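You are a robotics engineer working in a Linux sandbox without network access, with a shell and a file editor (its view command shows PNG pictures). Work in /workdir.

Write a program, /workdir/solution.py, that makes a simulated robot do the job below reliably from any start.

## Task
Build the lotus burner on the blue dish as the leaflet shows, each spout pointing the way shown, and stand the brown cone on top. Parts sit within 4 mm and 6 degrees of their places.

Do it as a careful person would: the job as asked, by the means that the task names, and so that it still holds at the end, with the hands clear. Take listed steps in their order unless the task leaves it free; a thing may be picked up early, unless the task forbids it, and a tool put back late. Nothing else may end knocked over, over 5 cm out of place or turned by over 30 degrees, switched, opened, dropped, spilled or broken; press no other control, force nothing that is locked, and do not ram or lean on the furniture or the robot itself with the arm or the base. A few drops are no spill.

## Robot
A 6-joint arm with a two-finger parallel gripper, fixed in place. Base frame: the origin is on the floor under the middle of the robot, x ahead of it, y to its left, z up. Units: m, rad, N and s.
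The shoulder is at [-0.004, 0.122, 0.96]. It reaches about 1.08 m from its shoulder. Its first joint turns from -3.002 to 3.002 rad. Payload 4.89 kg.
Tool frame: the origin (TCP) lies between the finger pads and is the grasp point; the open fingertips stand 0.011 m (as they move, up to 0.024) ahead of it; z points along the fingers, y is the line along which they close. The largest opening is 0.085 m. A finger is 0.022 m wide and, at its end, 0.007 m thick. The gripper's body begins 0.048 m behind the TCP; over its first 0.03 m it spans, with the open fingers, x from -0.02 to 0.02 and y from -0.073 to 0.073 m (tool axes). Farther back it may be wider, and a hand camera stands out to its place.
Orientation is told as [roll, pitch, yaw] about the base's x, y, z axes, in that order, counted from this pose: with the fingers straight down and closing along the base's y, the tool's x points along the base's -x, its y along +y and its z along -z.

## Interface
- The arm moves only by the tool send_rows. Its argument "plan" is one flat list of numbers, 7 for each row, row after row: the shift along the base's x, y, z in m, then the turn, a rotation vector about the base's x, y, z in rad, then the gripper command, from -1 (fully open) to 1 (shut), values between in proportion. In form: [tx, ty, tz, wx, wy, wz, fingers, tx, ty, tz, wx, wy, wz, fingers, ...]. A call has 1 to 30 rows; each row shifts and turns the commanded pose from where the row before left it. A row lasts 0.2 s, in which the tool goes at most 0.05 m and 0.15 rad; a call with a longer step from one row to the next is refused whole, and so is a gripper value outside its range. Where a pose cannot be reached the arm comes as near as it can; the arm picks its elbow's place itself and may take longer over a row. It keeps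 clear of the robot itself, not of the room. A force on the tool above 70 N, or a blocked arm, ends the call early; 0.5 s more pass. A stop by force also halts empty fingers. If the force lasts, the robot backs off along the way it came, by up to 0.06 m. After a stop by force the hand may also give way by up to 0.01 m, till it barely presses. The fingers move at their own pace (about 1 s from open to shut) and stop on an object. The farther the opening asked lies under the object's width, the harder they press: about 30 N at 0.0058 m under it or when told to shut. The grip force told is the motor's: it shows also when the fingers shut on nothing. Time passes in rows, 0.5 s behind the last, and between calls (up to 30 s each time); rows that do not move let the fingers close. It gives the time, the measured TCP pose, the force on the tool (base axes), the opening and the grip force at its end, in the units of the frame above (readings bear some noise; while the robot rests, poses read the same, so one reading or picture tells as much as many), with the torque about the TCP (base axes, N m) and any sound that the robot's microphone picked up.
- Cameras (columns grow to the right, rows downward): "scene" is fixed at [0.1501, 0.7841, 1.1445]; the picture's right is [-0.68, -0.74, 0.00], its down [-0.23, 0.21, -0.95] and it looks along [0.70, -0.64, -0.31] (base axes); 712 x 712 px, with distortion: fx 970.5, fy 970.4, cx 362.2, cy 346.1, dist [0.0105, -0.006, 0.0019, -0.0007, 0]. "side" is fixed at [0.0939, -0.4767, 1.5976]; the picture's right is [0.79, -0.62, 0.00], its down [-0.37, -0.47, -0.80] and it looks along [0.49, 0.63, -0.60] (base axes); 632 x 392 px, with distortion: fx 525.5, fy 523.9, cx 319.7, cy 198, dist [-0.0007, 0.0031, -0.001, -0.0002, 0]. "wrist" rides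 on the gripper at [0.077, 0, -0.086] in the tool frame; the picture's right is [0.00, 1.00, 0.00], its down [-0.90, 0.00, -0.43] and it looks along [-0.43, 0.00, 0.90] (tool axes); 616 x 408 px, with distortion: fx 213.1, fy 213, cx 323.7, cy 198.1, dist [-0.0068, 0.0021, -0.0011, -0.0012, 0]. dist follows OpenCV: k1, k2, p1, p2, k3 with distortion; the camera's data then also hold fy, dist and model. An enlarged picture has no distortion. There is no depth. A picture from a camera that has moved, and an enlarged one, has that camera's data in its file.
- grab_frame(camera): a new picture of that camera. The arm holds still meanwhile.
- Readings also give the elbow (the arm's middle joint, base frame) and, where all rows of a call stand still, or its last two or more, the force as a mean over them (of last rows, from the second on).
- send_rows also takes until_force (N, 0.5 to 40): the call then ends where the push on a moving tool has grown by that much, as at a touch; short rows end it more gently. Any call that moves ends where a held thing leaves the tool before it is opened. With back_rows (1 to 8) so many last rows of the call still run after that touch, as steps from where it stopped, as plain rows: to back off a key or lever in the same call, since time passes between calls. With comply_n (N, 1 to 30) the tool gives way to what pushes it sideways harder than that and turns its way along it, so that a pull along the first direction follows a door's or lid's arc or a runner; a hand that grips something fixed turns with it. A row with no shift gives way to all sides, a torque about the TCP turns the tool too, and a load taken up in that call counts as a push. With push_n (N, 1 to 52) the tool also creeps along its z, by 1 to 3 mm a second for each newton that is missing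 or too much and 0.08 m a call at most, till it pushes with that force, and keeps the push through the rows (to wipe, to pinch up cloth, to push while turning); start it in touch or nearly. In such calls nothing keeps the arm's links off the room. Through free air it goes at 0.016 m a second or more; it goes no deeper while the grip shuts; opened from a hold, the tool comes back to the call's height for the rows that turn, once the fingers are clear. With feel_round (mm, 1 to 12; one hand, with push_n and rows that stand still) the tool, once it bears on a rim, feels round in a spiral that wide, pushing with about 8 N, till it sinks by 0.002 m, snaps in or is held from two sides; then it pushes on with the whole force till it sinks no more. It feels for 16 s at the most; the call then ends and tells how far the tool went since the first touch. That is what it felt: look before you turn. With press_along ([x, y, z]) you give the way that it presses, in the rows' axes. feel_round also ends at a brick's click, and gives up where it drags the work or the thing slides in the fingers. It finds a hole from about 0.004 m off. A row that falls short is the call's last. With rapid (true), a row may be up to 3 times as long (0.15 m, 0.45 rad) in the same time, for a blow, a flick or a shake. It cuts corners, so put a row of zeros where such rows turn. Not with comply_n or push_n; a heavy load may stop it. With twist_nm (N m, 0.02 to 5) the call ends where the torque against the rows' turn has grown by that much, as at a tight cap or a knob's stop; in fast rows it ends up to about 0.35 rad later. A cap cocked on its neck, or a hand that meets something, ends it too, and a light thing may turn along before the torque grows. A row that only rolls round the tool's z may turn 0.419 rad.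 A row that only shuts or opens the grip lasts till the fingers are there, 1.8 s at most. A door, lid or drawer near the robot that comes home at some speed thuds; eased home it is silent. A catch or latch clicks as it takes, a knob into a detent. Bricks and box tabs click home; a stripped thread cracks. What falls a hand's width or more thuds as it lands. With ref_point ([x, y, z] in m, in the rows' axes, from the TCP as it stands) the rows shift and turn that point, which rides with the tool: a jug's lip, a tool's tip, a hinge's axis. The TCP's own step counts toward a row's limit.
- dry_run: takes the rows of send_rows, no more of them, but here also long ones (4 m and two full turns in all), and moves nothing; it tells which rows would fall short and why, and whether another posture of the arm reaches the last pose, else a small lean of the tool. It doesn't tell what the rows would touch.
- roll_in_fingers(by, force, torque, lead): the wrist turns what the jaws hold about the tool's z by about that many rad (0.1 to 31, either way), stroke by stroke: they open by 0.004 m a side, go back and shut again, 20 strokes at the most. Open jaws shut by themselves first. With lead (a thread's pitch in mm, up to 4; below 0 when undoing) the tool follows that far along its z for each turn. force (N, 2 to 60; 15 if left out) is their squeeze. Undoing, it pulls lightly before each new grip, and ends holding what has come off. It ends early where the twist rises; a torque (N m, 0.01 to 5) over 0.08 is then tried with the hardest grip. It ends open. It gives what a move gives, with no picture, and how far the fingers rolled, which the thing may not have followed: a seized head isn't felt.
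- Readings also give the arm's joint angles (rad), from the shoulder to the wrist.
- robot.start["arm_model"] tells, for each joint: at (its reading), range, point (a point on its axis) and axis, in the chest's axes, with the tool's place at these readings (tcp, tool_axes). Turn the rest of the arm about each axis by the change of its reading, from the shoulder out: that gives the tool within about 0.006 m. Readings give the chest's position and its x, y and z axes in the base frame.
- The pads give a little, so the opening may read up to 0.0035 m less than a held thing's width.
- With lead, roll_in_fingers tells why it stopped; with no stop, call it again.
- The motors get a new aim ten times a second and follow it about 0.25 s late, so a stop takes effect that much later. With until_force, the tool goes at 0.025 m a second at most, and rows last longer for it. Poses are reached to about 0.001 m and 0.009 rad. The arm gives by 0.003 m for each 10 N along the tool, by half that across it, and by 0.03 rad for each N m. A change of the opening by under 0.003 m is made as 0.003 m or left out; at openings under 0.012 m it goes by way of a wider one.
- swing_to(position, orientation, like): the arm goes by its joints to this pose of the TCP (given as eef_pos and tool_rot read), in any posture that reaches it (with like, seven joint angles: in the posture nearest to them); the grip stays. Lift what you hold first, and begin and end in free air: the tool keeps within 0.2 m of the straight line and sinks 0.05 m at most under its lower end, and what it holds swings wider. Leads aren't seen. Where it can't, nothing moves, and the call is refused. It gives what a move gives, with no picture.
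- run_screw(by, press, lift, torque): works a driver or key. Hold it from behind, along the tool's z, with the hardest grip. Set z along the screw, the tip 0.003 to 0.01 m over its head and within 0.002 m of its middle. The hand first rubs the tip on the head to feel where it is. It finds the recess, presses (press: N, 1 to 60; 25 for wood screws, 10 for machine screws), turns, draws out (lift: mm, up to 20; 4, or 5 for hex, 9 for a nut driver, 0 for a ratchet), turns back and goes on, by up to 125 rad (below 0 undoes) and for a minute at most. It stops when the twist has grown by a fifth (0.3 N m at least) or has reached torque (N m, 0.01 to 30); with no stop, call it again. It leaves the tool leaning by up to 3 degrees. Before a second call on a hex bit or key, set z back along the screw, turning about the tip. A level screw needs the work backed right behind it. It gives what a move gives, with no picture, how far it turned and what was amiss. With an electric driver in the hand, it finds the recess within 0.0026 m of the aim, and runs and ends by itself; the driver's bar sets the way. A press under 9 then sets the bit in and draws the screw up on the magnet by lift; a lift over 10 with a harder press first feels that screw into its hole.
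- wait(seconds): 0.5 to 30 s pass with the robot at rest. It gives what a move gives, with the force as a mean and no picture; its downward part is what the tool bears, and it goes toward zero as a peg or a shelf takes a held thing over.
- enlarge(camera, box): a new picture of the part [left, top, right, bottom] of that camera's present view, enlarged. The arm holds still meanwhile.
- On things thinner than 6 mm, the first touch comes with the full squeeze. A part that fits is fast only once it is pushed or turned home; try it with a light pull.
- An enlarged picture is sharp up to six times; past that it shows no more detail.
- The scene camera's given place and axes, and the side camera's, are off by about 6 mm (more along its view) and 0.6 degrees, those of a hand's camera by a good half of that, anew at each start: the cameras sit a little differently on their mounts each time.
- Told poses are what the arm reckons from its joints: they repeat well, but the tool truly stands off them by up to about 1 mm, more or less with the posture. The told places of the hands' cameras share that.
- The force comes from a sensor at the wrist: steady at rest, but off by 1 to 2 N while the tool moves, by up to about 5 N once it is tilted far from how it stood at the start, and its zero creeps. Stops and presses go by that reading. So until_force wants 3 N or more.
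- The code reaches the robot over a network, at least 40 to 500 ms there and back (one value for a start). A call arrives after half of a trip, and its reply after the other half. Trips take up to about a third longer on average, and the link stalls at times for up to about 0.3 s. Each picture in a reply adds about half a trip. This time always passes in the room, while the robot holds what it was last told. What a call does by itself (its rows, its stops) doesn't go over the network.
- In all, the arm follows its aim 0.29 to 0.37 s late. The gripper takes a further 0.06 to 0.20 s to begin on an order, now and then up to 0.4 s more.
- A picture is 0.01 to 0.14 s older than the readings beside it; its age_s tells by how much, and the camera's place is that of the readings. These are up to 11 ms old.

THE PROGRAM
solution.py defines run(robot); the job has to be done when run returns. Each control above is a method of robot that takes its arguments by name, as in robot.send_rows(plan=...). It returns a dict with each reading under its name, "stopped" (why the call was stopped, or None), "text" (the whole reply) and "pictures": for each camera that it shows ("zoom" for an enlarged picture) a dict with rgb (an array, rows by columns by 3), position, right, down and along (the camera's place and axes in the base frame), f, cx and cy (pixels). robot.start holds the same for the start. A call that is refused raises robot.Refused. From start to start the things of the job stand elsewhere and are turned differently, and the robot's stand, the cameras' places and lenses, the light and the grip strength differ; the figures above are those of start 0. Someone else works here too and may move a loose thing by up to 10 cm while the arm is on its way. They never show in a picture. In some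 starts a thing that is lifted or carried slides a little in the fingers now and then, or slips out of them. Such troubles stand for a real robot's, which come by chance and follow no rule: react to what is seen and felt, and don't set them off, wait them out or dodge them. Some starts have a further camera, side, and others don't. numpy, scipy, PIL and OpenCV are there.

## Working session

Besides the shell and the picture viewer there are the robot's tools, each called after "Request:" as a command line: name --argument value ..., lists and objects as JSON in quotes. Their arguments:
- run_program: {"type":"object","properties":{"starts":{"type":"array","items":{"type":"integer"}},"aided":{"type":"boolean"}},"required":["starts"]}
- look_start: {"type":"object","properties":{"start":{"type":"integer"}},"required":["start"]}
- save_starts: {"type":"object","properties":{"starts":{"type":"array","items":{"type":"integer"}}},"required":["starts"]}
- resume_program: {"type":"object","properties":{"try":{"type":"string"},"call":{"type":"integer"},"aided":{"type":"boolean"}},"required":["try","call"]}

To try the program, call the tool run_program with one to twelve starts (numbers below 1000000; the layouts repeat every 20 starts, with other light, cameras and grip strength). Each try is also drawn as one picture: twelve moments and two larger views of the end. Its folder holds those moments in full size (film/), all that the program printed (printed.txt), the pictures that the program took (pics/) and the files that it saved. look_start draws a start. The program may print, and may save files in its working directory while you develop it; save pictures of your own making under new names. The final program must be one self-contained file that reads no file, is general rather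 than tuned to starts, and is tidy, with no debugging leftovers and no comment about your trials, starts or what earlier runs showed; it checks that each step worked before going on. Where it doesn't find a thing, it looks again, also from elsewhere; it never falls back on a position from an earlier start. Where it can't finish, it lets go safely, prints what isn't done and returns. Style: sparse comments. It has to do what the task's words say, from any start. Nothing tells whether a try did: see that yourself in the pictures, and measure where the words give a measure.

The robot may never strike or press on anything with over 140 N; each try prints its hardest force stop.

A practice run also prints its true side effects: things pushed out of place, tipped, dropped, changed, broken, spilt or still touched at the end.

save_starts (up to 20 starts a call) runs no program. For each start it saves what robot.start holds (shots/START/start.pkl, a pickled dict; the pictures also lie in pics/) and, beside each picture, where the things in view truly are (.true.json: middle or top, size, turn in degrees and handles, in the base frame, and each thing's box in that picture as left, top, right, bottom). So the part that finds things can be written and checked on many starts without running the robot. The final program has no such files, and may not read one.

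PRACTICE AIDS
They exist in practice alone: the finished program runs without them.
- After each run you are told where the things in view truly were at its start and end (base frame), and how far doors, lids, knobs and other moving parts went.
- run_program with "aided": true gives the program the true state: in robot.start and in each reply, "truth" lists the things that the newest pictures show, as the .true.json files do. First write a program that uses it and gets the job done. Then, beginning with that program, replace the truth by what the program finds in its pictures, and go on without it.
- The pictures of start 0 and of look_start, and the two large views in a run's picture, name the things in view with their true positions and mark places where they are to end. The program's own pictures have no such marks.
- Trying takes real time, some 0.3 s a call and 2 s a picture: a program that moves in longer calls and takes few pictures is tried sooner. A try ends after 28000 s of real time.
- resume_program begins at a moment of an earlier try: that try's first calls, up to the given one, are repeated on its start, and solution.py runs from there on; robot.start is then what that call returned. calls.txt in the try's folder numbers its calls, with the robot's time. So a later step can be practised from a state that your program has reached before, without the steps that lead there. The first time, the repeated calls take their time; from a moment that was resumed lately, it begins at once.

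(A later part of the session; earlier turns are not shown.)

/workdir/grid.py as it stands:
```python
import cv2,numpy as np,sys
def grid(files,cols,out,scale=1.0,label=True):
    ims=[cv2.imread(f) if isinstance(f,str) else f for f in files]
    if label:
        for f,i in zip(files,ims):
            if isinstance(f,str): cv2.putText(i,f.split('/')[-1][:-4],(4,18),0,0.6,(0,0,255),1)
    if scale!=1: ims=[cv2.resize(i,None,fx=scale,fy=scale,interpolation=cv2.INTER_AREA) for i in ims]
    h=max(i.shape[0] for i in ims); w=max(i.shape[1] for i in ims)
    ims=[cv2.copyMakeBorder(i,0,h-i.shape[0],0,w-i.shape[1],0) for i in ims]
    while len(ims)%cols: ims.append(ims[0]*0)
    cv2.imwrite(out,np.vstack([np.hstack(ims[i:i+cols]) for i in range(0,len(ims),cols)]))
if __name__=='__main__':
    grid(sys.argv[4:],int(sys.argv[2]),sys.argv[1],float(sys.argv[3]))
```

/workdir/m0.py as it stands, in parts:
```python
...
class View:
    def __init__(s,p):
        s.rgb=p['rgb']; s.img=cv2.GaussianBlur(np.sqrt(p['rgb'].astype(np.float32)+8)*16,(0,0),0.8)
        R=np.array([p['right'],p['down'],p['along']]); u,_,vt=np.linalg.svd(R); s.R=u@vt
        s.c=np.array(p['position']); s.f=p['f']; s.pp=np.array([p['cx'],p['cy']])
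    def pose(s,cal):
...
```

Request:
run_program --starts '[100,101,102,103,104,105,106,107,108,109]' --aided true

```text
start 100: the program ran to its end; ended at 88 s after 52 calls; force stops 0; side effects: none; picture: runs/005_start100/film.png
truly, at the start (base frame, m): short brass stem middle [0.741, 0.377, 0.763], turned -13.0 degrees; green leaf bowl middle [0.603, 0.093, 0.755], turned 48.0 degrees; medium brass stem middle [0.688, 0.421, 0.781], turned 91.0 degrees; yellow leaf bowl middle [0.776, 0.047, 0.755], turned 23.0 degrees; long brass stem middle [0.733, 0.422, 0.799], turned 91.0 degrees; pink leaf bowl middle [0.581, 0.299, 0.755], turned 59.0 degrees; brown smoke-fall cone middle [0.808, 0.447, 0.761], turned 93.0 degrees; blue pond dish middle [0.726, 0.257, 0.754], turned -89.0 degrees; burner leaflet middle [0.936, 0.261, 0.873], turned -89.0 degrees
truly, at the end (base frame, m): short brass stem middle [0.741, 0.377, 0.763], turned -13.0 degrees; green leaf bowl middle [0.603, 0.093, 0.755], turned 48.0 degrees; medium brass stem middle [0.688, 0.421, 0.781], turned 91.0 degrees; yellow leaf bowl middle [0.776, 0.047, 0.755], turned 23.0 degrees; long brass stem middle [0.733, 0.422, 0.799], turned 91.0 degrees; pink leaf bowl middle [0.581, 0.299, 0.755], turned 59.0 degrees; brown smoke-fall cone middle [0.808, 0.447, 0.761], turned 93.0 degrees; burner leaflet middle [0.936, 0.261, 0.873], turned -89.0 degrees; blue pond dish middle [0.726, 0.257, 0.754], turned -89.0 degrees
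truly, parts that move: sampler box lid flap turns from 90 (shut) to 0 (open) degrees: 0 at the start, 0 to 0 on the way, 0 at the end; sampler box left lid wing turns from 90 (shut) to 0 (open) degrees: 0 at the start, 0 to 0 on the way, 0 at the end; sampler box lid turns from 90 (shut) to 0 (open) degrees: 0 at the start, 0 to 0 on the way, 0 at the end; sampler box right lid wing turns from 90 (shut) to 0 (open) degrees: 0 at the start, 0 to 0 on the way, 0 at the end; sampler box back wall turns from 90 (shut) to 0 (open) degrees: -0 at the start, -0 to -0 on the way, -0 at the end; sampler box left back ear turns from 90 (shut) to 0 (open) degrees: 0 at the start, 0 to 0 on the way, 0 at the end; sampler box right back ear turns from 90 (shut) to 0 (open) degrees: 0 at the start, 0 to 0 on the way, 0 at the end
['stopped', 'text', '1.46 times; it has an f, cx and cy of its own', 'truth', 'pictures']

start 101: the program ran to its end; ended at 84 s after 52 calls; force stops 0; side effects: none; picture: runs/005_start101/film.png
truly, at the start (base frame, m): short brass stem middle [0.556, 0.368, 0.763], turned -69.0 degrees; green leaf bowl middle [0.551, 0.267, 0.755], turned 62.0 degrees; medium brass stem middle [0.644, 0.463, 0.781], turned 95.0 degrees; yellow leaf bowl middle [0.572, 0.05, 0.755], turned -30.0 degrees; long brass stem middle [0.688, 0.466, 0.799], turned 95.0 degrees; pink leaf bowl middle [0.735, 0.13, 0.755], turned 89.0 degrees; brown smoke-fall cone middle [0.629, 0.42, 0.761], turned -28.0 degrees; blue pond dish middle [0.692, 0.301, 0.754], turned -85.0 degrees; sampler box lid flap middle [0.696, -0.073, 0.741], turned to 0.0 degrees (shut 90.0, open 0.0); burner leaflet middle [0.906, 0.28, 0.873], turned -84.0 degrees
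truly, at the end (base frame, m): short brass stem middle [0.556, 0.368, 0.763], turned -69.0 degrees; green leaf bowl middle [0.551, 0.267, 0.755], turned 62.0 degrees; medium brass stem middle [0.644, 0.463, 0.781], turned 95.0 degrees; yellow leaf bowl middle [0.572, 0.05, 0.755], turned -30.0 degrees; long brass stem middle [0.688, 0.466, 0.799], turned 95.0 degrees; pink leaf bowl middle [0.735, 0.13, 0.755], turned 89.0 degrees; brown smoke-fall cone middle [0.629, 0.42, 0.761], turned -28.0 degrees; blue pond dish middle [0.692, 0.301, 0.754], turned -85.0 degrees; burner leaflet middle [0.906, 0.28, 0.873], turned -84.0 degrees
truly, parts that move: sampler box lid flap turns from 90 (shut) to 0 (open) degrees: 0 at the start, 0 to 0 on the way, 0 at the end; sampler box lid turns from 90 (shut) to 0 (open) degrees: 0 at the start, 0 to 0 on the way, 0 at the end; sampler box left lid wing turns from 90 (shut) to 0 (open) degrees: 0 at the start, 0 to 0 on the way, 0 at the end; sampler box right lid wing turns from 90 (shut) to 0 (open) degrees: 0 at the start, 0 to 0 on the way, 0 at the end; sampler box back wall turns from 90 (shut) to 0 (open) degrees: -0 at the start, -0 to -0 on the way, -0 at the end; sampler box left back ear turns from 90 (shut) to 0 (open) degrees: 0 at the start, 0 to 0 on the way, 0 at the end; sampler box right back ear turns from 90 (shut) to 0 (open) degrees: 0 at the start, 0 to 0 on the way, 0 at the end
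['stopped', 'text', '1.46 times; it has an f, cx and cy of its own', 'truth', 'pictures']

start 102: the program ran to its end; ended at 68 s after 52 calls; force stops 0; side effects: none; picture: runs/005_start102/film.png
truly, at the start (base frame, m): short brass stem middle [0.785, 0.338, 0.763], turned -92.0 degrees; green leaf bowl middle [0.655, 0.176, 0.755], turned -115.0 degrees; medium brass stem middle [0.759, 0.394, 0.781], turned 90.0 degrees; yellow leaf bowl middle [0.73, 0.07, 0.755], turned 70.0 degrees; long brass stem middle [0.804, 0.394, 0.799], turned 90.0 degrees; pink leaf bowl middle [0.655, 0.301, 0.755], turned -142.0 degrees; brown smoke-fall cone middle [0.747, 0.346, 0.761], turned 32.0 degrees; sampler box lid flap middle [0.772, -0.144, 0.741], turned to 0.0 degrees (shut 90.0, open 0.0); blue pond dish middle [0.795, 0.229, 0.754], turned -90.0 degrees; sampler box left lid wing middle [0.671, -0.243, 0.741], turned to 0.0 degrees (shut 90.0, open 0.0)
truly, at the end (base frame, m): short brass stem middle [0.785, 0.338, 0.763], turned -92.0 degrees; green leaf bowl middle [0.655, 0.176, 0.755], turned -115.0 degrees; medium brass stem middle [0.759, 0.394, 0.781], turned 90.0 degrees; yellow leaf bowl middle [0.73, 0.07, 0.755], turned 70.0 degrees; long brass stem middle [0.804, 0.394, 0.799], turned 90.0 degrees; pink leaf bowl middle [0.655, 0.301, 0.755], turned -142.0 degrees; brown smoke-fall cone middle [0.747, 0.346, 0.761], turned 32.0 degrees; blue pond dish middle [0.795, 0.229, 0.754], turned -90.0 degrees; burner leaflet middle [1.006, 0.23, 0.873], turned -90.0 degrees
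truly, parts that move: sampler box lid flap turns from 90 (shut) to 0 (open) degrees: 0 at the start, 0 to 0 on the way, 0 at the end; sampler box left lid wing turns from 90 (shut) to 0 (open) degrees: 0 at the start, 0 to 0 on the way, 0 at the end; sampler box lid turns from 90 (shut) to 0 (open) degrees: 0 at the start, 0 to 0 on the way, 0 at the end; sampler box right lid wing turns from 90 (shut) to 0 (open) degrees: 0 at the start, 0 to 0 on the way, 0 at the end; sampler box back wall turns from 90 (shut) to 0 (open) degrees: -0 at the start, -0 to -0 on the way, -0 at the end; sampler box left back ear turns from 90 (shut) to 0 (open) degrees: 0 at the start, 0 to 0 on the way, 0 at the end; sampler box right back ear turns from 90 (shut) to 0 (open) degrees: 0 at the start, 0 to 0 on the way, 0 at the end
['stopped', 'text', '1.46 times; it has an f, cx and cy of its own', 'truth', 'pictures']

start 103: the program ran to its end; ended at 85 s after 52 calls; force stops 0; side effects: none; picture: runs/005_start103/film.png
truly, at the start (base frame, m): short brass stem middle [0.711, 0.283, 0.763], turned 96.0 degrees; green leaf bowl middle [0.569, 0.011, 0.755], turned -38.0 degrees; medium brass stem middle [0.658, 0.336, 0.781], turned 93.0 degrees; yellow leaf bowl middle [0.653, -0.078, 0.755], turned -175.0 degrees; long brass stem middle [0.703, 0.338, 0.799], turned 93.0 degrees; pink leaf bowl middle [0.758, -0.087, 0.755], turned 180.0 degrees; brown smoke-fall cone middle [0.555, 0.242, 0.761], turned 61.0 degrees; blue pond dish middle [0.701, 0.173, 0.754], turned -87.0 degrees; burner leaflet middle [0.902, 0.188, 0.873], turned -88.0 degrees
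truly, at the end (base frame, m): short brass stem middle [0.711, 0.283, 0.763], turned 96.0 degrees; green leaf bowl middle [0.569, 0.011, 0.755], turned -38.0 degrees; medium brass stem middle [0.658, 0.336, 0.781], turned 93.0 degrees; yellow leaf bowl middle [0.653, -0.078, 0.755], turned -175.0 degrees; long brass stem middle [0.703, 0.338, 0.799], turned 93.0 degrees; pink leaf bowl middle [0.758, -0.087, 0.755], turned 180.0 degrees; brown smoke-fall cone middle [0.555, 0.242, 0.761], turned 61.0 degrees; blue pond dish middle [0.701, 0.173, 0.754], turned -87.0 degrees; burner leaflet middle [0.902, 0.188, 0.873], turned -88.0 degrees
truly, parts that move: sampler box lid flap turns from 90 (shut) to 0 (open) degrees: 0 at the start, 0 to 0 on the way, 0 at the end; sampler box lid turns from 90 (shut) to 0 (open) degrees: 0 at the start, 0 to 0 on the way, 0 at the end; sampler box left lid wing turns from 90 (shut) to 0 (open) degrees: 0 at the start, 0 to 0 on the way, 0 at the end; sampler box right lid wing turns from 90 (shut) to 0 (open) degrees: 0 at the start, 0 to 0 on the way, 0 at the end; sampler box back wall turns from 90 (shut) to 0 (open) degrees: -0 at the start, -0 to -0 on the way, -0 at the end; sampler box left back ear turns from 90 (shut) to 0 (open) degrees: 0 at the start, 0 to 0 on the way, 0 at the end; sampler box right back ear turns from 90 (shut) to 0 (open) degrees: 0 at the start, 0 to 0 on the way, 0 at the end
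['stopped', 'text', '1.46 times; it has an f, cx and cy of its own', 'truth', 'pictures']

start 104: the program ran to its end; ended at 83 s after 52 calls; force stops 0; side effects: none; picture: runs/005_start104/film.png
truly, at the start (base frame, m): short brass stem middle [0.481, 0.236, 0.763], turned -135.0 degrees; green leaf bowl middle [0.632, 0.039, 0.755], turned -89.0 degrees; medium brass stem middle [0.617, 0.392, 0.781], turned 92.0 degrees; yellow leaf bowl middle [0.767, -0.051, 0.755], turned -119.0 degrees; long brass stem middle [0.662, 0.394, 0.799], turned 92.0 degrees; pink leaf bowl middle [0.546, 0.076, 0.755], turned 62.0 degrees; brown smoke-fall cone middle [0.622, 0.427, 0.761], turned 25.0 degrees; sampler box left lid wing middle [0.554, -0.247, 0.741], turned to 0.0 degrees (shut 90.0, open 0.0); sampler box lid flap middle [0.651, -0.145, 0.741], turned to 0.0 degrees (shut 90.0, open 0.0); sampler box lid middle [0.655, -0.246, 0.741], turned to 0.0 degrees (shut 90.0, open 0.0); sampler box left back ear middle [0.549, -0.357, 0.741], turned to 0.0 degrees (shut 90.0, open 0.0); sampler box back wall middle [0.66, -0.352, 0.741], turned to -0.0 degrees (shut 90.0, open 0.0); sampler box right lid wing middle [0.756, -0.239, 0.741], turned to 0.0 degrees (shut 90.0, open 0.0)
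truly, at the end (base frame, m): short brass stem middle [0.481, 0.236, 0.763], turned -135.0 degrees; green leaf bowl middle [0.632, 0.039, 0.755], turned -89.0 degrees; medium brass stem middle [0.617, 0.392, 0.781], turned 92.0 degrees; yellow leaf bowl middle [0.767, -0.051, 0.755], turned -119.0 degrees; long brass stem middle [0.662, 0.394, 0.799], turned 92.0 degrees; pink leaf bowl middle [0.546, 0.076, 0.755], turned 62.0 degrees; brown smoke-fall cone middle [0.622, 0.427, 0.761], turned 25.0 degrees; blue pond dish middle [0.659, 0.229, 0.754], turned -88.0 degrees; burner leaflet middle [0.87, 0.238, 0.873], turned -88.0 degrees
truly, parts that move: sampler box left lid wing turns from 90 (shut) to 0 (open) degrees: 0 at the start, 0 to 0 on the way, 0 at the end; sampler box lid flap turns from 90 (shut) to 0 (open) degrees: 0 at the start, 0 to 0 on the way, 0 at the end; sampler box lid turns from 90 (shut) to 0 (open) degrees: 0 at the start, 0 to 0 on the way, 0 at the end; sampler box left back ear turns from 90 (shut) to 0 (open) degrees: 0 at the start, 0 to 0 on the way, 0 at the end; sampler box back wall turns from 90 (shut) to 0 (open) degrees: -0 at the start, -0 to -0 on the way, -0 at the end; sampler box right lid wing turns from 90 (shut) to 0 (open) degrees: 0 at the start, 0 to 0 on the way, 0 at the end; sampler box right back ear turns from 90 (shut) to 0 (open) degrees: 0 at the start, 0 to 0 on the way, 0 at the end
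['stopped', 'text', '1.46 times; it has an f, cx and cy of its own', 'truth', 'pictures']

start 105: the program ran to its end; ended at 75 s after 52 calls; force stops 0; side effects: none; picture: runs/005_start105/film.png
truly, at the start (base frame, m): short brass stem middle [0.847, 0.255, 0.763], turned 7.0 degrees; green leaf bowl middle [0.671, 0.005, 0.755], turned 113.0 degrees; medium brass stem middle [0.789, 0.307, 0.781], turned 88.0 degrees; yellow leaf bowl middle [0.775, 0.002, 0.755], turned -77.0 degrees; long brass stem middle [0.834, 0.305, 0.799], turned 88.0 degrees; pink leaf bowl middle [0.792, -0.138, 0.755], turned 159.0 degrees; brown smoke-fall cone middle [0.697, 0.099, 0.761], turned -57.0 degrees
truly, at the end (base frame, m): short brass stem middle [0.847, 0.255, 0.763], turned 7.0 degrees; green leaf bowl middle [0.671, 0.005, 0.755], turned 113.0 degrees; medium brass stem middle [0.789, 0.307, 0.781], turned 88.0 degrees; yellow leaf bowl middle [0.775, 0.002, 0.755], turned -77.0 degrees; long brass stem middle [0.834, 0.305, 0.799], turned 88.0 degrees; pink leaf bowl middle [0.792, -0.138, 0.755], turned 159.0 degrees; brown smoke-fall cone middle [0.697, 0.099, 0.761], turned -57.0 degrees; blue pond dish middle [0.818, 0.141, 0.754], turned -92.0 degrees; burner leaflet middle [1.029, 0.134, 0.873], turned -92.0 degrees; sampler box lid flap middle [0.782, -0.231, 0.741], turned to 0.0 degrees (shut 90.0, open 0.0)
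truly, parts that move: sampler box lid flap turns from 90 (shut) to 0 (open) degrees: 0 at the start, 0 to 0 on the way, 0 at the end; sampler box left lid wing turns from 90 (shut) to 0 (open) degrees: 0 at the start, 0 to 0 on the way, 0 at the end; sampler box lid turns from 90 (shut) to 0 (open) degrees: 0 at the start, 0 to 0 on the way, 0 at the end; sampler box right lid wing turns from 90 (shut) to 0 (open) degrees: 0 at the start, 0 to 0 on the way, 0 at the end; sampler box back wall turns from 90 (shut) to 0 (open) degrees: -0 at the start, -0 to -0 on the way, -0 at the end; sampler box left back ear turns from 90 (shut) to 0 (open) degrees: 0 at the start, 0 to 0 on the way, 0 at the end; sampler box right back ear turns from 90 (shut) to 0 (open) degrees: 0 at the start, 0 to 0 on the way, 0 at the end
['stopped', 'text', '1.46 times; it has an f, cx and cy of its own', 'truth', 'pictures']

start 106: the program ran to its end; ended at 71 s after 52 calls; force stops 0; side effects: none; picture: runs/005_start106/film.png
truly, at the start (base frame, m): short brass stem middle [0.88, 0.15, 0.763], turned 64.0 degrees; green leaf bowl middle [0.825, -0.252, 0.755], turned 168.0 degrees; medium brass stem middle [0.766, 0.178, 0.781], turned 84.0 degrees; yellow leaf bowl middle [0.72, -0.151, 0.755], turned 163.0 degrees; long brass stem middle [0.811, 0.174, 0.799], turned 84.0 degrees; pink leaf bowl middle [0.608, -0.173, 0.755], turned 108.0 degrees; brown smoke-fall cone middle [0.788, 0.124, 0.761], turned 92.0 degrees; sampler box lid flap middle [0.722, -0.358, 0.741], turned to 0.0 degrees (shut 90.0, open 0.0); sampler box left lid wing middle [0.612, -0.446, 0.741], turned to 0.0 degrees (shut 90.0, open 0.0); sampler box lid middle [0.712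, -0.459, 0.741], turned to 0.0 degrees (shut 90.0, open 0.0); blue pond dish middle [0.784, 0.01, 0.754], turned -96.0 degrees; sampler box left back ear middle [0.591, -0.554, 0.741], turned to 0.0 degrees (shut 90.0, open 0.0); sampler box right lid wing middle [0.813, -0.466, 0.741], turned to 0.0 degrees (shut 90.0, open 0.0)
truly, at the end (base frame, m): short brass stem middle [0.88, 0.15, 0.763], turned 64.0 degrees; green leaf bowl middle [0.825, -0.252, 0.755], turned 168.0 degrees; medium brass stem middle [0.766, 0.178, 0.781], turned 84.0 degrees; yellow leaf bowl middle [0.72, -0.151, 0.755], turned 163.0 degrees; long brass stem middle [0.811, 0.174, 0.799], turned 84.0 degrees; pink leaf bowl middle [0.608, -0.173, 0.755], turned 108.0 degrees; brown smoke-fall cone middle [0.788, 0.124, 0.761], turned 92.0 degrees; blue pond dish middle [0.784, 0.01, 0.754], turned -96.0 degrees; burner leaflet middle [0.994, -0.011, 0.873], turned -96.0 degrees
truly, parts that move: sampler box lid flap turns from 90 (shut) to 0 (open) degrees: 0 at the start, 0 to 0 on the way, 0 at the end; sampler box left lid wing turns from 90 (shut) to 0 (open) degrees: 0 at the start, 0 to 0 on the way, 0 at the end; sampler box lid turns from 90 (shut) to 0 (open) degrees: 0 at the start, 0 to 0 on the way, 0 at the end; sampler box left back ear turns from 90 (shut) to 0 (open) degrees: 0 at the start, 0 to 0 on the way, 0 at the end; sampler box right lid wing turns from 90 (shut) to 0 (open) degrees: 0 at the start, 0 to 0 on the way, 0 at the end; sampler box back wall turns from 90 (shut) to 0 (open) degrees: -0 at the start, -0 to -0 on the way, -0 at the end; sampler box right back ear turns from 90 (shut) to 0 (open) degrees: 0 at the start, 0 to 0 on the way, 0 at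 the end
['stopped', 'text', '1.46 times; it has an f, cx and cy of its own', 'truth', 'pictures']

start 107: the program ran to its end; ended at 72 s after 52 calls; force stops 0; side effects: none; picture: runs/005_start107/film.png
truly, at the start (base frame, m): short brass stem middle [0.609, 0.326, 0.763], turned 40.0 degrees; green leaf bowl middle [0.712, 0.098, 0.755], turned 110.0 degrees; medium brass stem middle [0.746, 0.445, 0.781], turned 95.0 degrees; yellow leaf bowl middle [0.813, 0.092, 0.755], turned -155.0 degrees; long brass stem middle [0.79, 0.449, 0.799], turned 95.0 degrees; pink leaf bowl middle [0.647, 0.222, 0.755], turned -58.0 degrees; brown smoke-fall cone middle [0.612, 0.461, 0.761], turned -15.0 degrees; blue pond dish middle [0.795, 0.284, 0.754], turned -85.0 degrees; sampler box lid flap middle [0.805, -0.09, 0.741], turned to 0.0 degrees (shut 90.0, open 0.0)
truly, at the end (base frame, m): short brass stem middle [0.609, 0.326, 0.763], turned 40.0 degrees; green leaf bowl middle [0.712, 0.098, 0.755], turned 110.0 degrees; medium brass stem middle [0.746, 0.445, 0.781], turned 95.0 degrees; yellow leaf bowl middle [0.813, 0.092, 0.755], turned -155.0 degrees; long brass stem middle [0.79, 0.449, 0.799], turned 95.0 degrees; pink leaf bowl middle [0.647, 0.222, 0.755], turned -58.0 degrees; brown smoke-fall cone middle [0.612, 0.461, 0.761], turned -15.0 degrees; blue pond dish middle [0.795, 0.284, 0.754], turned -85.0 degrees; burner leaflet middle [1.005, 0.303, 0.873], turned -85.0 degrees
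truly, parts that move: sampler box lid flap turns from 90 (shut) to 0 (open) degrees: 0 at the start, 0 to 0 on the way, 0 at the end; sampler box left lid wing turns from 90 (shut) to 0 (open) degrees: 0 at the start, 0 to 0 on the way, 0 at the end; sampler box lid turns from 90 (shut) to 0 (open) degrees: 0 at the start, 0 to 0 on the way, 0 at the end; sampler box right lid wing turns from 90 (shut) to 0 (open) degrees: 0 at the start, 0 to 0 on the way, 0 at the end; sampler box back wall turns from 90 (shut) to 0 (open) degrees: -0 at the start, -0 to -0 on the way, -0 at the end; sampler box left back ear turns from 90 (shut) to 0 (open) degrees: 0 at the start, 0 to 0 on the way, 0 at the end; sampler box right back ear turns from 90 (shut) to 0 (open) degrees: 0 at the start, 0 to 0 on the way, 0 at the end
['stopped', 'text', '1.46 times; it has an f, cx and cy of its own', 'truth', 'pictures']

start 108: the program ran to its end; ended at 88 s after 52 calls; force stops 0; side effects: none; picture: runs/005_start108/film.png
truly, at the start (base frame, m): short brass stem middle [0.834, 0.343, 0.763], turned 81.0 degrees; green leaf bowl middle [0.647, 0.01, 0.755], turned -80.0 degrees; medium brass stem middle [0.757, 0.331, 0.781], turned 85.0 degrees; yellow leaf bowl middle [0.628, -0.079, 0.755], turned 163.0 degrees; long brass stem middle [0.802, 0.328, 0.799], turned 85.0 degrees; pink leaf bowl middle [0.755, 0.016, 0.755], turned 11.0 degrees; brown smoke-fall cone middle [0.842, 0.279, 0.761], turned -171.0 degrees; blue pond dish middle [0.778, 0.164, 0.754], turned -95.0 degrees; sampler box lid flap middle [0.722, -0.205, 0.741], turned to 0.0 degrees (shut 90.0, open 0.0); sampler box left lid wing middle [0.613, -0.295, 0.741], turned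 to 0.0 degrees (shut 90.0, open 0.0)
truly, at the end (base frame, m): short brass stem middle [0.834, 0.343, 0.763], turned 81.0 degrees; green leaf bowl middle [0.647, 0.01, 0.755], turned -80.0 degrees; medium brass stem middle [0.757, 0.331, 0.781], turned 85.0 degrees; yellow leaf bowl middle [0.628, -0.079, 0.755], turned 163.0 degrees; long brass stem middle [0.802, 0.328, 0.799], turned 85.0 degrees; pink leaf bowl middle [0.755, 0.016, 0.755], turned 11.0 degrees; brown smoke-fall cone middle [0.842, 0.279, 0.761], turned -171.0 degrees; blue pond dish middle [0.778, 0.164, 0.754], turned -95.0 degrees; burner leaflet middle [0.985, 0.106, 0.873], turned -96.0 degrees
truly, parts that move: sampler box lid flap turns from 90 (shut) to 0 (open) degrees: 0 at the start, 0 to 0 on the way, 0 at the end; sampler box left lid wing turns from 90 (shut) to 0 (open) degrees: 0 at the start, 0 to 0 on the way, 0 at the end; sampler box lid turns from 90 (shut) to 0 (open) degrees: 0 at the start, 0 to 0 on the way, 0 at the end; sampler box right lid wing turns from 90 (shut) to 0 (open) degrees: 0 at the start, 0 to 0 on the way, 0 at the end; sampler box back wall turns from 90 (shut) to 0 (open) degrees: -0 at the start, -0 to -0 on the way, -0 at the end; sampler box left back ear turns from 90 (shut) to 0 (open) degrees: 0 at the start, 0 to 0 on the way, 0 at the end; sampler box right back ear turns from 90 (shut) to 0 (open) degrees: 0 at the start, 0 to 0 on the way, 0 at the end
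['stopped', 'text', '1.46 times; it has an f, cx and cy of its own', 'truth', 'pictures']

start 109: the program ran to its end; ended at 80 s after 52 calls; force stops 0; side effects: none; picture: runs/005_start109/film.png
truly, at the start (base frame, m): short brass stem middle [0.656, 0.39, 0.763], turned -163.0 degrees; green leaf bowl middle [0.67, 0.183, 0.755], turned 99.0 degrees; medium brass stem middle [0.781, 0.42, 0.781], turned 90.0 degrees; yellow leaf bowl middle [0.698, 0.09, 0.755], turned -172.0 degrees; long brass stem middle [0.826, 0.42, 0.799], turned 90.0 degrees; pink leaf bowl middle [0.792, 0.084, 0.755], turned -169.0 degrees; brown smoke-fall cone middle [0.661, 0.428, 0.761], turned 2.0 degrees
truly, at the end (base frame, m): short brass stem middle [0.656, 0.39, 0.763], turned -163.0 degrees; green leaf bowl middle [0.67, 0.183, 0.755], turned 99.0 degrees; medium brass stem middle [0.781, 0.42, 0.781], turned 90.0 degrees; yellow leaf bowl middle [0.698, 0.09, 0.755], turned -172.0 degrees; long brass stem middle [0.826, 0.42, 0.799], turned 90.0 degrees; pink leaf bowl middle [0.792, 0.084, 0.755], turned -169.0 degrees; brown smoke-fall cone middle [0.661, 0.428, 0.761], turned 2.0 degrees; blue pond dish middle [0.816, 0.255, 0.754], turned -90.0 degrees; burner leaflet middle [1.032, 0.224, 0.873], turned -91.0 degrees
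truly, parts that move: sampler box lid flap turns from 90 (shut) to 0 (open) degrees: 0 at the start, 0 to 0 on the way, 0 at the end; sampler box left lid wing turns from 90 (shut) to 0 (open) degrees: 0 at the start, 0 to 0 on the way, 0 at the end; sampler box lid turns from 90 (shut) to 0 (open) degrees: 0 at the start, 0 to 0 on the way, 0 at the end; sampler box right lid wing turns from 90 (shut) to 0 (open) degrees: 0 at the start, 0 to 0 on the way, 0 at the end; sampler box back wall turns from 90 (shut) to 0 (open) degrees: -0 at the start, -0 to -0 on the way, -0 at the end; sampler box left back ear turns from 90 (shut) to 0 (open) degrees: 0 at the start, 0 to 0 on the way, 0 at the end; sampler box right back ear turns from 90 (shut) to 0 (open) degrees: 0 at the start, 0 to 0 on the way, 0 at the end
['stopped', 'text', '1.46 times; it has an f, cx and cy of its own', 'truth', 'pictures']
```

```bash
cd /workdir
python3 grid.py tmp/a.png 3 0.8 runs/005_start10{0,1,2,4,6,8}/{v0,v1}.png; python3 grid.py tmp/b.png 5 0.5 runs/005_start10?/d2.png runs/005_start10?/brown0.png
```

```text
(no output)
```

View /workdir/tmp/a.png

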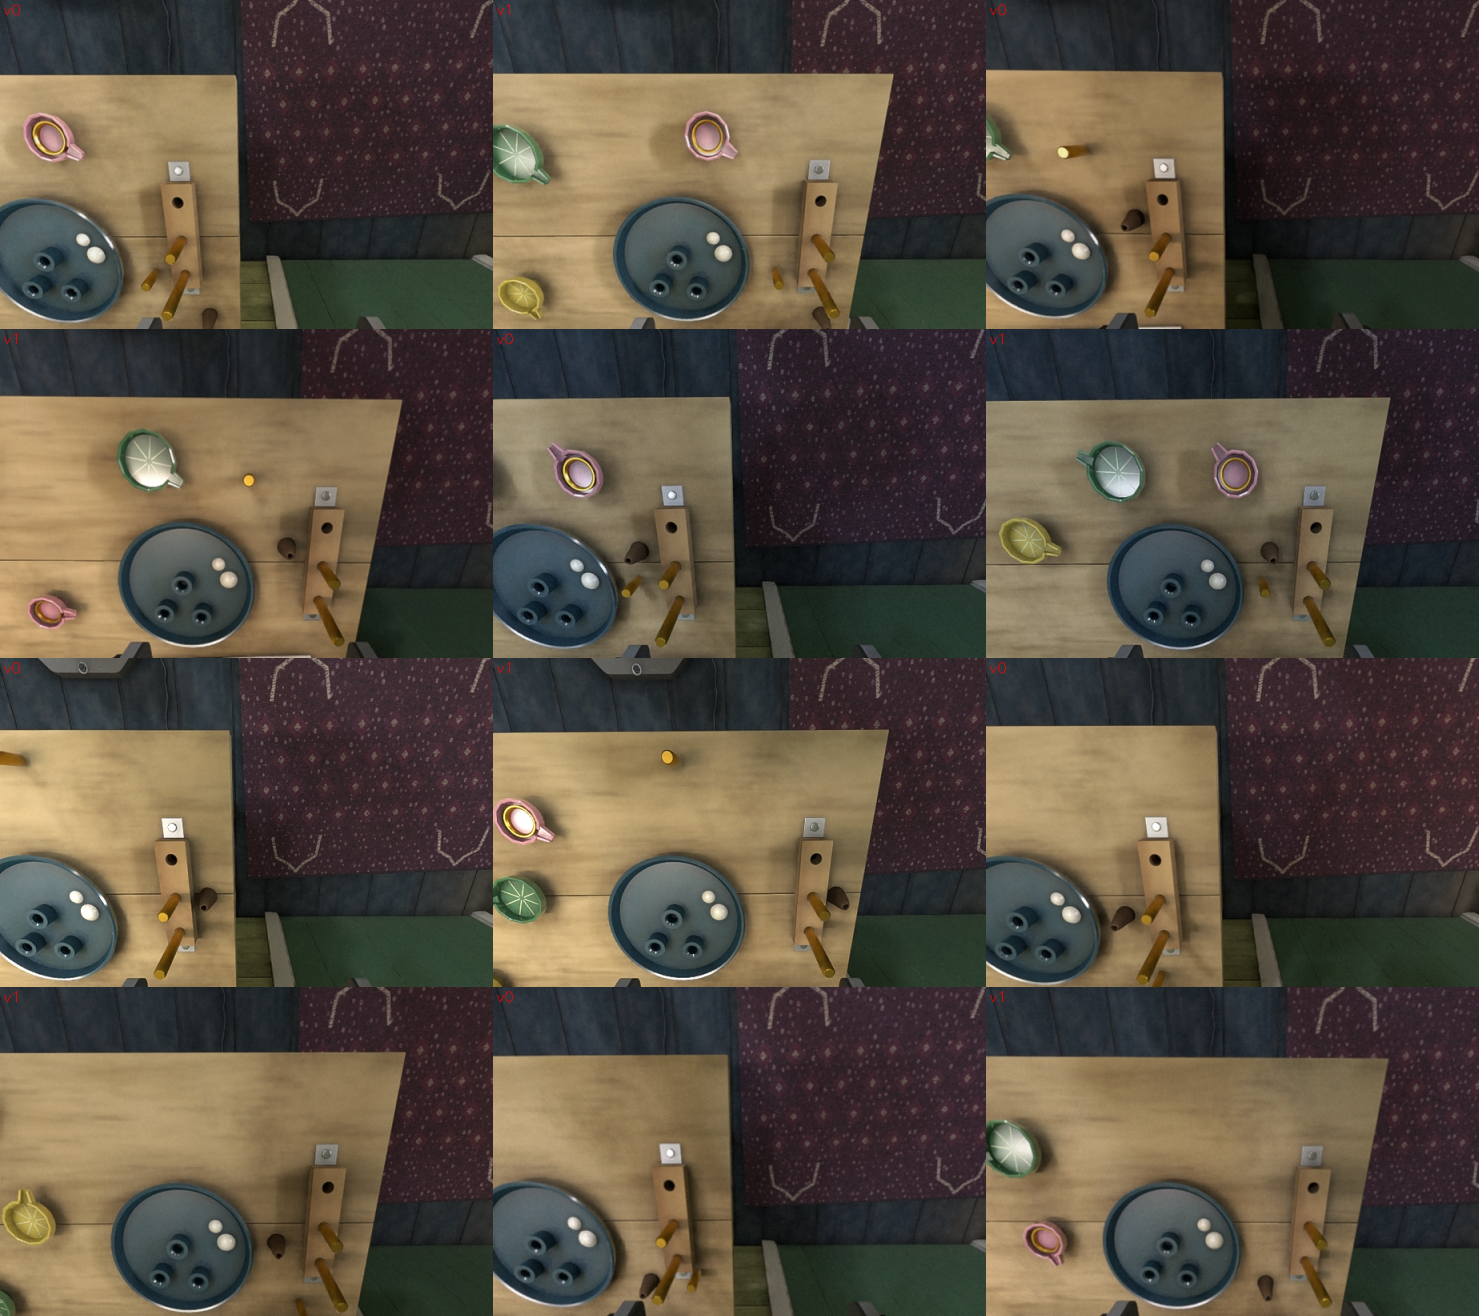

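View /workdir/tmp/b.png

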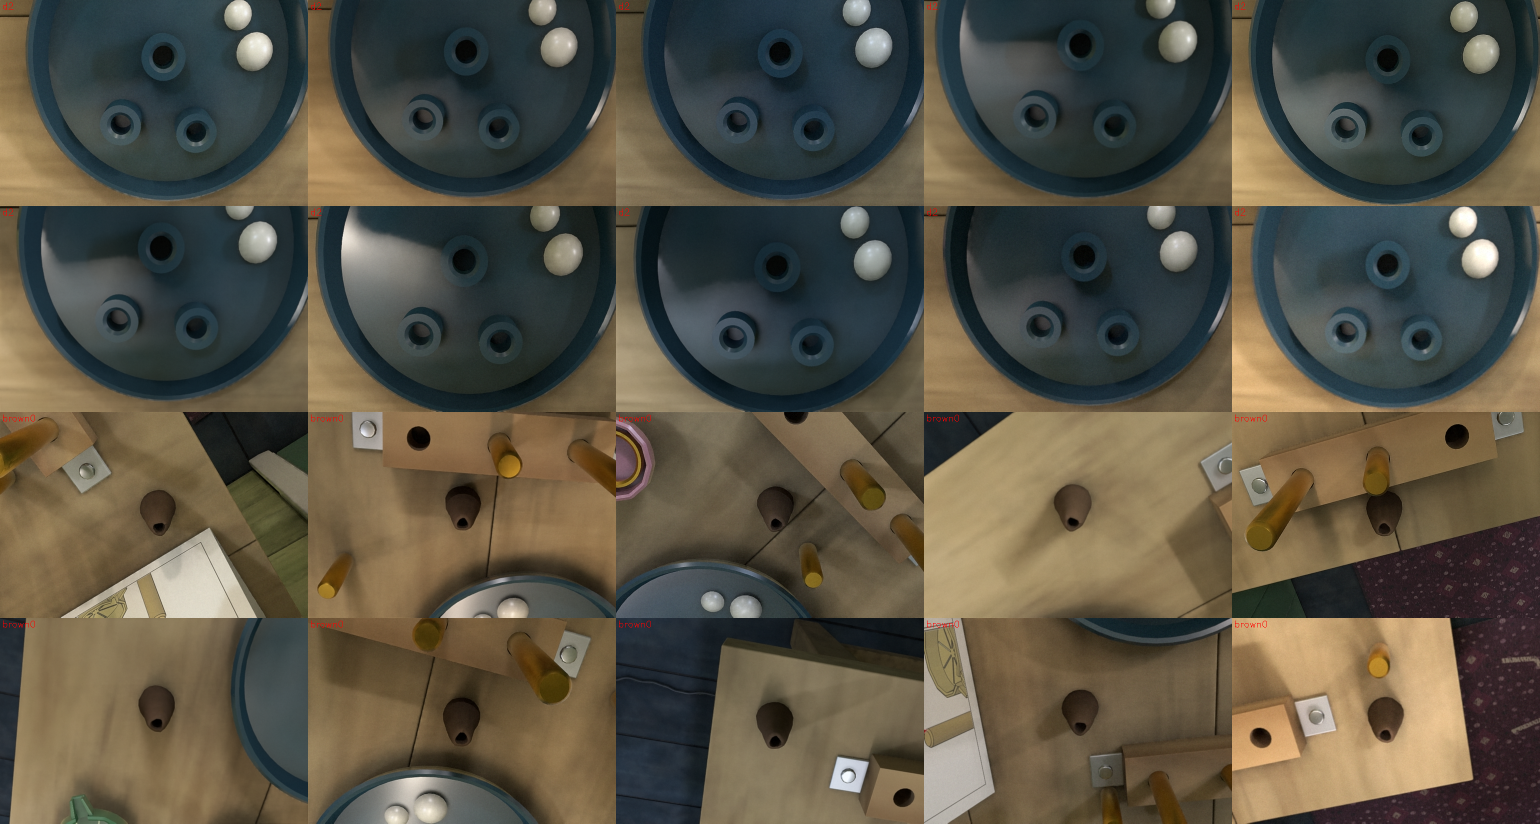

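```bash
cd /workdir; mkdir -p src; cat > src/p1_core.py <<'EOF'
import cv2
import numpy as np
from scipy.optimize import least_squares
from scipy.spatial.transform import Rotation

MM = 0.001
UP = np.array([0.0, 0.0, 1.0])


def turn(vector):
    return Rotation.from_rotvec(vector).as_matrix()


def about_z(angle):
    return turn([0.0, 0.0, angle])


def wrap(angle):
    return (angle + np.pi) % (2 * np.pi) - np.pi


def unit(v):
    return v / (np.linalg.norm(v, axis=-1, keepdims=True) + 1e-12)


def ramp(x, lo, hi):
    return np.clip((x - lo) / (hi - lo), 0.0, 1.0)


class Pose:
    def __init__(self, p, R=None):
        self.p = np.array(p, float)
        self.R = np.eye(3) if R is None else np.array(R, float)

    def __call__(self, points):
        return np.asarray(points) @ self.R.T + self.p

    def __mul__(self, other):
        return Pose(self(other.p), self.R @ other.R)

    def inverse(self):
        return Pose(-self.p @ self.R, self.R.T)

    def moved(self, shift, spin=(0, 0, 0)):
        return Pose(self.p + shift, turn(spin) @ self.R)

    @property
    def axis(self):
        return self.R[:, 2]

    @property
    def heading(self):
        return np.arctan2(self.R[1, 0], self.R[0, 0])

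    @property
    def tilt(self):
        return np.arccos(np.clip(self.R[2, 2], -1, 1))


def ring(radius, z, n=24, centre=(0, 0), phase=0.0):
    a = phase + np.arange(n) * 2 * np.pi / n
    return np.c_[centre[0] + radius * np.cos(a), centre[1] + radius * np.sin(a), np.full(n, z)]


def circle(radius, z, n=24, centre=(0, 0)):
    """Edge samples are rows of a point and the edge's direction there."""
    return np.c_[ring(radius, z, n, centre), ring(1.0, 0.0, n, phase=np.pi / 2)]


def line(a, b, n):
    a, b = np.array(a, float), np.array(b, float)
    t = (np.arange(n)[:, None] + 1.0) / (n + 1)
    return np.c_[a + t * (b - a), np.tile(unit(b - a), (n, 1))]


class View:
    """A picture with the pose of its camera."""

    def __init__(self, picture, mount=None):
        self.rgb = picture["rgb"]
        self.size = np.array(self.rgb.shape[1::-1])
        self.f, self.centre = picture["f"], np.array([picture["cx"], picture["cy"]])
        u, _, vt = np.linalg.svd(np.array([picture["right"], picture["down"], picture["along"]]).T)
        self.told = Pose(picture["position"], u @ vt)
        self.remount(np.zeros(6) if mount is None else mount)
        self.smooth = cv2.GaussianBlur(16 * np.sqrt(self.rgb.astype(np.float32) + 8), (0, 0), 0.8)
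        self.hidden = np.zeros(self.rgb.shape[:2], np.float32)
        self.masks = {}

    def remount(self, mount):
        self.eye = self.told * Pose(mount[:3], turn(mount[3:]))

    def project(self, points):
        q = (points - self.eye.p) @ self.eye.R
        return q[..., :2] / np.maximum(q[..., 2:], 0.01) * self.f + self.centre

    def onto(self, uv, z):
        ray = np.concatenate([(uv - self.centre) / self.f, np.ones_like(uv[..., :1])], -1) @ self.eye.R.T
        return self.eye.p + ray * (z - self.eye.p[2]) / np.minimum(ray[..., 2:], -0.05)

    def scale(self, point):
        return self.f / max((point - self.eye.p) @ self.eye.axis, 0.01)

    @staticmethod
    def sample(image, uv, outside=0.0):
        flat = uv.reshape(-1, 2).astype(np.float32)
        padded = np.resize(flat, (len(flat) // 1024 + 1, 1024, 2))
        values = cv2.remap(image, padded, None, cv2.INTER_LINEAR, borderValue=(outside,) * 3)
        return values.reshape((-1,) + image.shape[2:])[:len(flat)].reshape(uv.shape[:-1] + image.shape[2:])

    def sees(self, uv):
        within = ((uv > 3) & (uv < self.size - 4)).all(-1)
        return within & (self.sample(self.hidden, uv) < 0.1)

    def normals(self, pose, edges):
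        points = pose(edges[:, :3])
        uv = self.project(points)
        along = unit(self.project(points + 1e-4 * edges[:, 3:] @ pose.R.T) - uv)
        return uv, along[:, ::-1] * [-1, 1]

    def contrast(self, uv, normal):
        step = self.sample(self.smooth, uv + normal) - self.sample(self.smooth, uv - normal)
        return np.linalg.norm(step, axis=-1) * self.sees(uv)

    def find_edges(self, uv, normal, reach):
        """The offset along each normal to the best edge within reach, and its strength."""
        steps = np.arange(-np.ceil(reach) - 1, np.ceil(reach) + 1.01, 0.5)
        profile = sum(self.sample(self.smooth, (uv + k * normal[:, ::-1] * [-1, 1])[:, None]
                                  + steps[:, None] * normal[:, None]) for k in (-2, 0, 2)) / 3
        slope = np.linalg.norm(profile[:, 2:] - profile[:, :-2], axis=2)
        before, here, after, steps = slope[:, :-2], slope[:, 1:-1], slope[:, 2:], steps[2:-2]
        merit = ((here > before) & (here >= after)) * np.sqrt(here) * np.exp(-(steps / reach) ** 2)
        best = np.arange(len(uv)), merit.argmax(1)
        bend = np.minimum(before[best] - 2 * here[best] + after[best], -1e-6)
        offset = steps[best[1]] + np.clip(0.25 * (before[best] - after[best]) / bend, -0.5, 0.5)
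        clear = self.sees(uv + reach * normal) & self.sees(uv - reach * normal)
        return offset, here[best] * (merit[best] > 0) * clear


def fit_edges(views, edges_in, place, x, reaches, prior=None):
    """Adjusts x till the model place(x) lies on the pictures' edges; also tells the share that does."""
    x, share = np.array(x, float), 0.0
    for reach in reaches:
        pose, found, visible = place(x), [], 0
        for view in views:
            edges = edges_in(view, pose)
            uv, normal = view.normals(pose, edges)
            pixels = max(1.5, reach * view.scale(pose.p))
            offset, strength = view.find_edges(uv, normal, pixels)
            ok = strength > 1.5
            visible += view.sees(uv).sum()
            found.append((view, edges[ok, :3], (uv + offset[:, None] * normal)[ok], normal[ok],
                          max(0.5, pixels / 4)))

        def misfit(y):
            at = place(y)
            return np.concatenate([((v.project(at(points)) - uv) * normal).sum(1) / spread
                                   for v, points, uv, normal, spread in found])

        def cost(y):
            r = misfit(y)
            r = np.sign(r) * np.sqrt(np.log1p(r * r))
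            return r if prior is None else np.r_[r, prior(y)]

        if len(misfit(x)) < 3 * len(x):
            return x, 0.0
        x = least_squares(cost, x, x_scale=MM, max_nfev=10).x
        share = (np.abs(misfit(x)) < 2).sum() / max(visible, 1)
    return x, share
EOF
cat > devlib.py <<'EOF'
import pickle,glob,os,sys,numpy as np,cv2
from grid import grid
np.set_printoptions(suppress=True,linewidth=170,precision=2)
def load(path):
    L=pickle.load(open(path+'/log.pkl','rb')); return {n:(p,l) for n,p,l in L}
def build(parts=None):
    fs=sorted(glob.glob('/workdir/src/p*.py'))
    return '\n\n'.join(open(f).read().rstrip()+'\n' for f in fs[:parts])
def draw(v,pts,sc=1,im=None,col=(0,0,255),gain=1.3):
    if im is None: im=cv2.resize(np.clip(v.rgb[:,:,::-1]*gain,0,255).astype(np.uint8),None,fx=sc,fy=sc,interpolation=cv2.INTER_CUBIC)
    for p in (v.project(pts)+0.5)*sc-0.5:
        if abs(p).max()<1e4: cv2.circle(im,(int(p[0]*16),int(p[1]*16)),14,col,-1,cv2.LINE_AA,4)
    return im
EOF
cat > t1.py <<'EOF'
from devlib import *
exec(build(1))
S=np.array([[4,-10],[30,29],[-17,34]])*MM
RIM=circle(85*MM,20.5*MM,120)
SOCK=np.vstack([circle(r*MM,z*MM,28,c) for c in S for r,z in((12.5,29),(8.25,29),(6.25,27))])
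out={}
for s in range(100,110):
    D=load(f'runs/005_start{s}'); T,(c,th)=D['truth']
    V=[View(D[f'd{i}'][0]) for i in range(6)]
    def place(x):
        for v in V: v.remount(x[4:])
        return Pose(x[:3],about_z(x[3]))
    pr=lambda x:np.r_[x[4:7]/0.004,x[7:]/0.008,(x[2]-0.74)/0.02]
    x,sh=fit_edges(V,lambda v,p:RIM,place,[*c,0.74,th]+[0]*6,[0.008,0.005,0.003],pr)
    x,sh=fit_edges(V,lambda v,p:np.vstack([RIM,SOCK]),place,x,[0.0015,0.001,0.001,0.0006,0.0006],pr)
    print(s,x[:3]*1000,round(np.degrees(x[3]),2),x[4:]*1000,round(sh,2),T.get('blue pond dish',{}).get('centre'))
    out[s]=x
pickle.dump(out,open('tmp/cal.pkl','wb'))
EOF
time python3 t1.py
```

```text
100 [725.58 256.59 741.69] -100.49 [ -0.98  -0.48 -13.5   -4.83   0.4  -14.51] 0.41 [0.726, 0.257, 0.754]
101 [691.57 300.87 738.5 ] -102.11 [ 2.68  1.21 -6.06 -3.66 -5.39 -8.27] 0.35 [0.692, 0.301, 0.754]
102 [794.67 229.6  738.56] -78.12 [-1.45  0.64 -1.9  -1.16 -8.62 12.17] 0.43 [0.795, 0.229, 0.754]
103 [698.5  170.16 739.99] -80.64 [ -0.21  -2.03   1.4   -8.07  10.91 -20.04] 0.3 [0.701, 0.173, 0.754]
104 [659.72 228.65 737.29] -78.23 [ 1.35 -2.99 -3.31 -9.19  0.58 13.94] 0.39 [0.659, 0.229, 0.754]
105 [817.58 140.19 737.28] -110.15 [  1.72  -0.16   3.24 -15.63  -1.89 -26.81] 0.29 [0.818, 0.141, 0.754]
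106 [784.74  10.27 742.17] -82.35 [-0.76 -0.82  5.67  5.01 12.32 -9.47] 0.37 [0.784, 0.01, 0.754]
107 [795.42 284.82 738.77] -71.92 [-2.73 -3.54  1.96  4.71 -5.97 45.2 ] 0.31 [0.795, 0.284, 0.754]
108 [778.21 163.2  737.7 ] -98.12 [  0.47  -0.01  -0.54  -7.34 -10.1    4.91] 0.49 [0.778, 0.164, 0.754]
109 [816.78 253.22 741.17] -94.64 [  2.71   0.53  -8.65   1.61  -4.81 -10.56] 0.53 [0.816, 0.255, 0.754]
real	0m3.272s
user	0m5.974s
sys	0m0.112s
```

```bash
cd /workdir; sed -i 's|(x\[2\]-0.74)/0.02\]|(x[2]-0.74)/0.02,(x[3]-th)/0.02]|; s|\[0.008,0.005,0.003\],pr)|[0.008,0.005,0.003],lambda x:pr(x)*10)|' t1.py; cat >> t1.py <<'EOF'
    if s==106: p=place(x); grid([draw(v,p(np.vstack([RIM,SOCK])[:,:3])) for v in V],3,'tmp/a.png',0.8)
EOF
python3 - <<'EOF'
s=open('/workdir/t1.py').read()
s=s.replace("pickle.dump(out,open('tmp/cal.pkl','wb'))\n","")+"pickle.dump(out,open('tmp/cal.pkl','wb'))\n"
open('/workdir/t1.py','w').write(s)
EOF
time python3 t1.py
```

```text
100 [724.37 258.45 731.1 ] -89.28 [-3.34 -2.31 -1.25  2.36  6.96 11.03] 0.51 [0.726, 0.257, 0.754]
101 [691.22 301.23 731.66] -84.44 [  1.22  -0.86   1.49   2.81   2.68 -15.88] 0.73 [0.692, 0.301, 0.754]
102 [794.37 230.94 739.38] -89.51 [-0.81 -0.19 -2.95 -4.8  -0.75 -2.46] 0.73 [0.795, 0.229, 0.754]
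103 [699.86 171.88 739.05] -85.74 [  2.17   1.5   -4.    -1.06   4.41 -27.89] 0.35 [0.701, 0.173, 0.754]
104 [657.93 227.4  737.24] -87.54 [ 0.51  1.81 -1.03  8.69  2.34 -1.32] 0.43 [0.659, 0.229, 0.754]
105 [815.71 141.38 737.49] -92.88 [-1.56  2.12 -3.1  -2.02  0.7  23.38] 0.32 [0.818, 0.141, 0.754]
106 [784.52  10.33 740.13] -96.43 [  0.14  -0.6    1.18   6.09   0.6  -10.22] 0.41 [0.784, 0.01, 0.754]
107 [794.83 284.12 737.3 ] -84.87 [-1.77 -3.18 -0.42 -0.32  4.55 -4.81] 0.31 [0.795, 0.284, 0.754]
108 [778.2  163.56 739.96] -95.3 [ 0.15  2.57 -1.15  2.16 -7.62  1.32] 0.87 [0.778, 0.164, 0.754]
109 [816.74 254.46 732.7 ] -90.75 [ 2.31 -3.68  0.26  0.97 -9.77 15.66] 0.68 [0.816, 0.255, 0.754]
real	0m3.439s
user	0m6.284s
sys	0m0.068s
```

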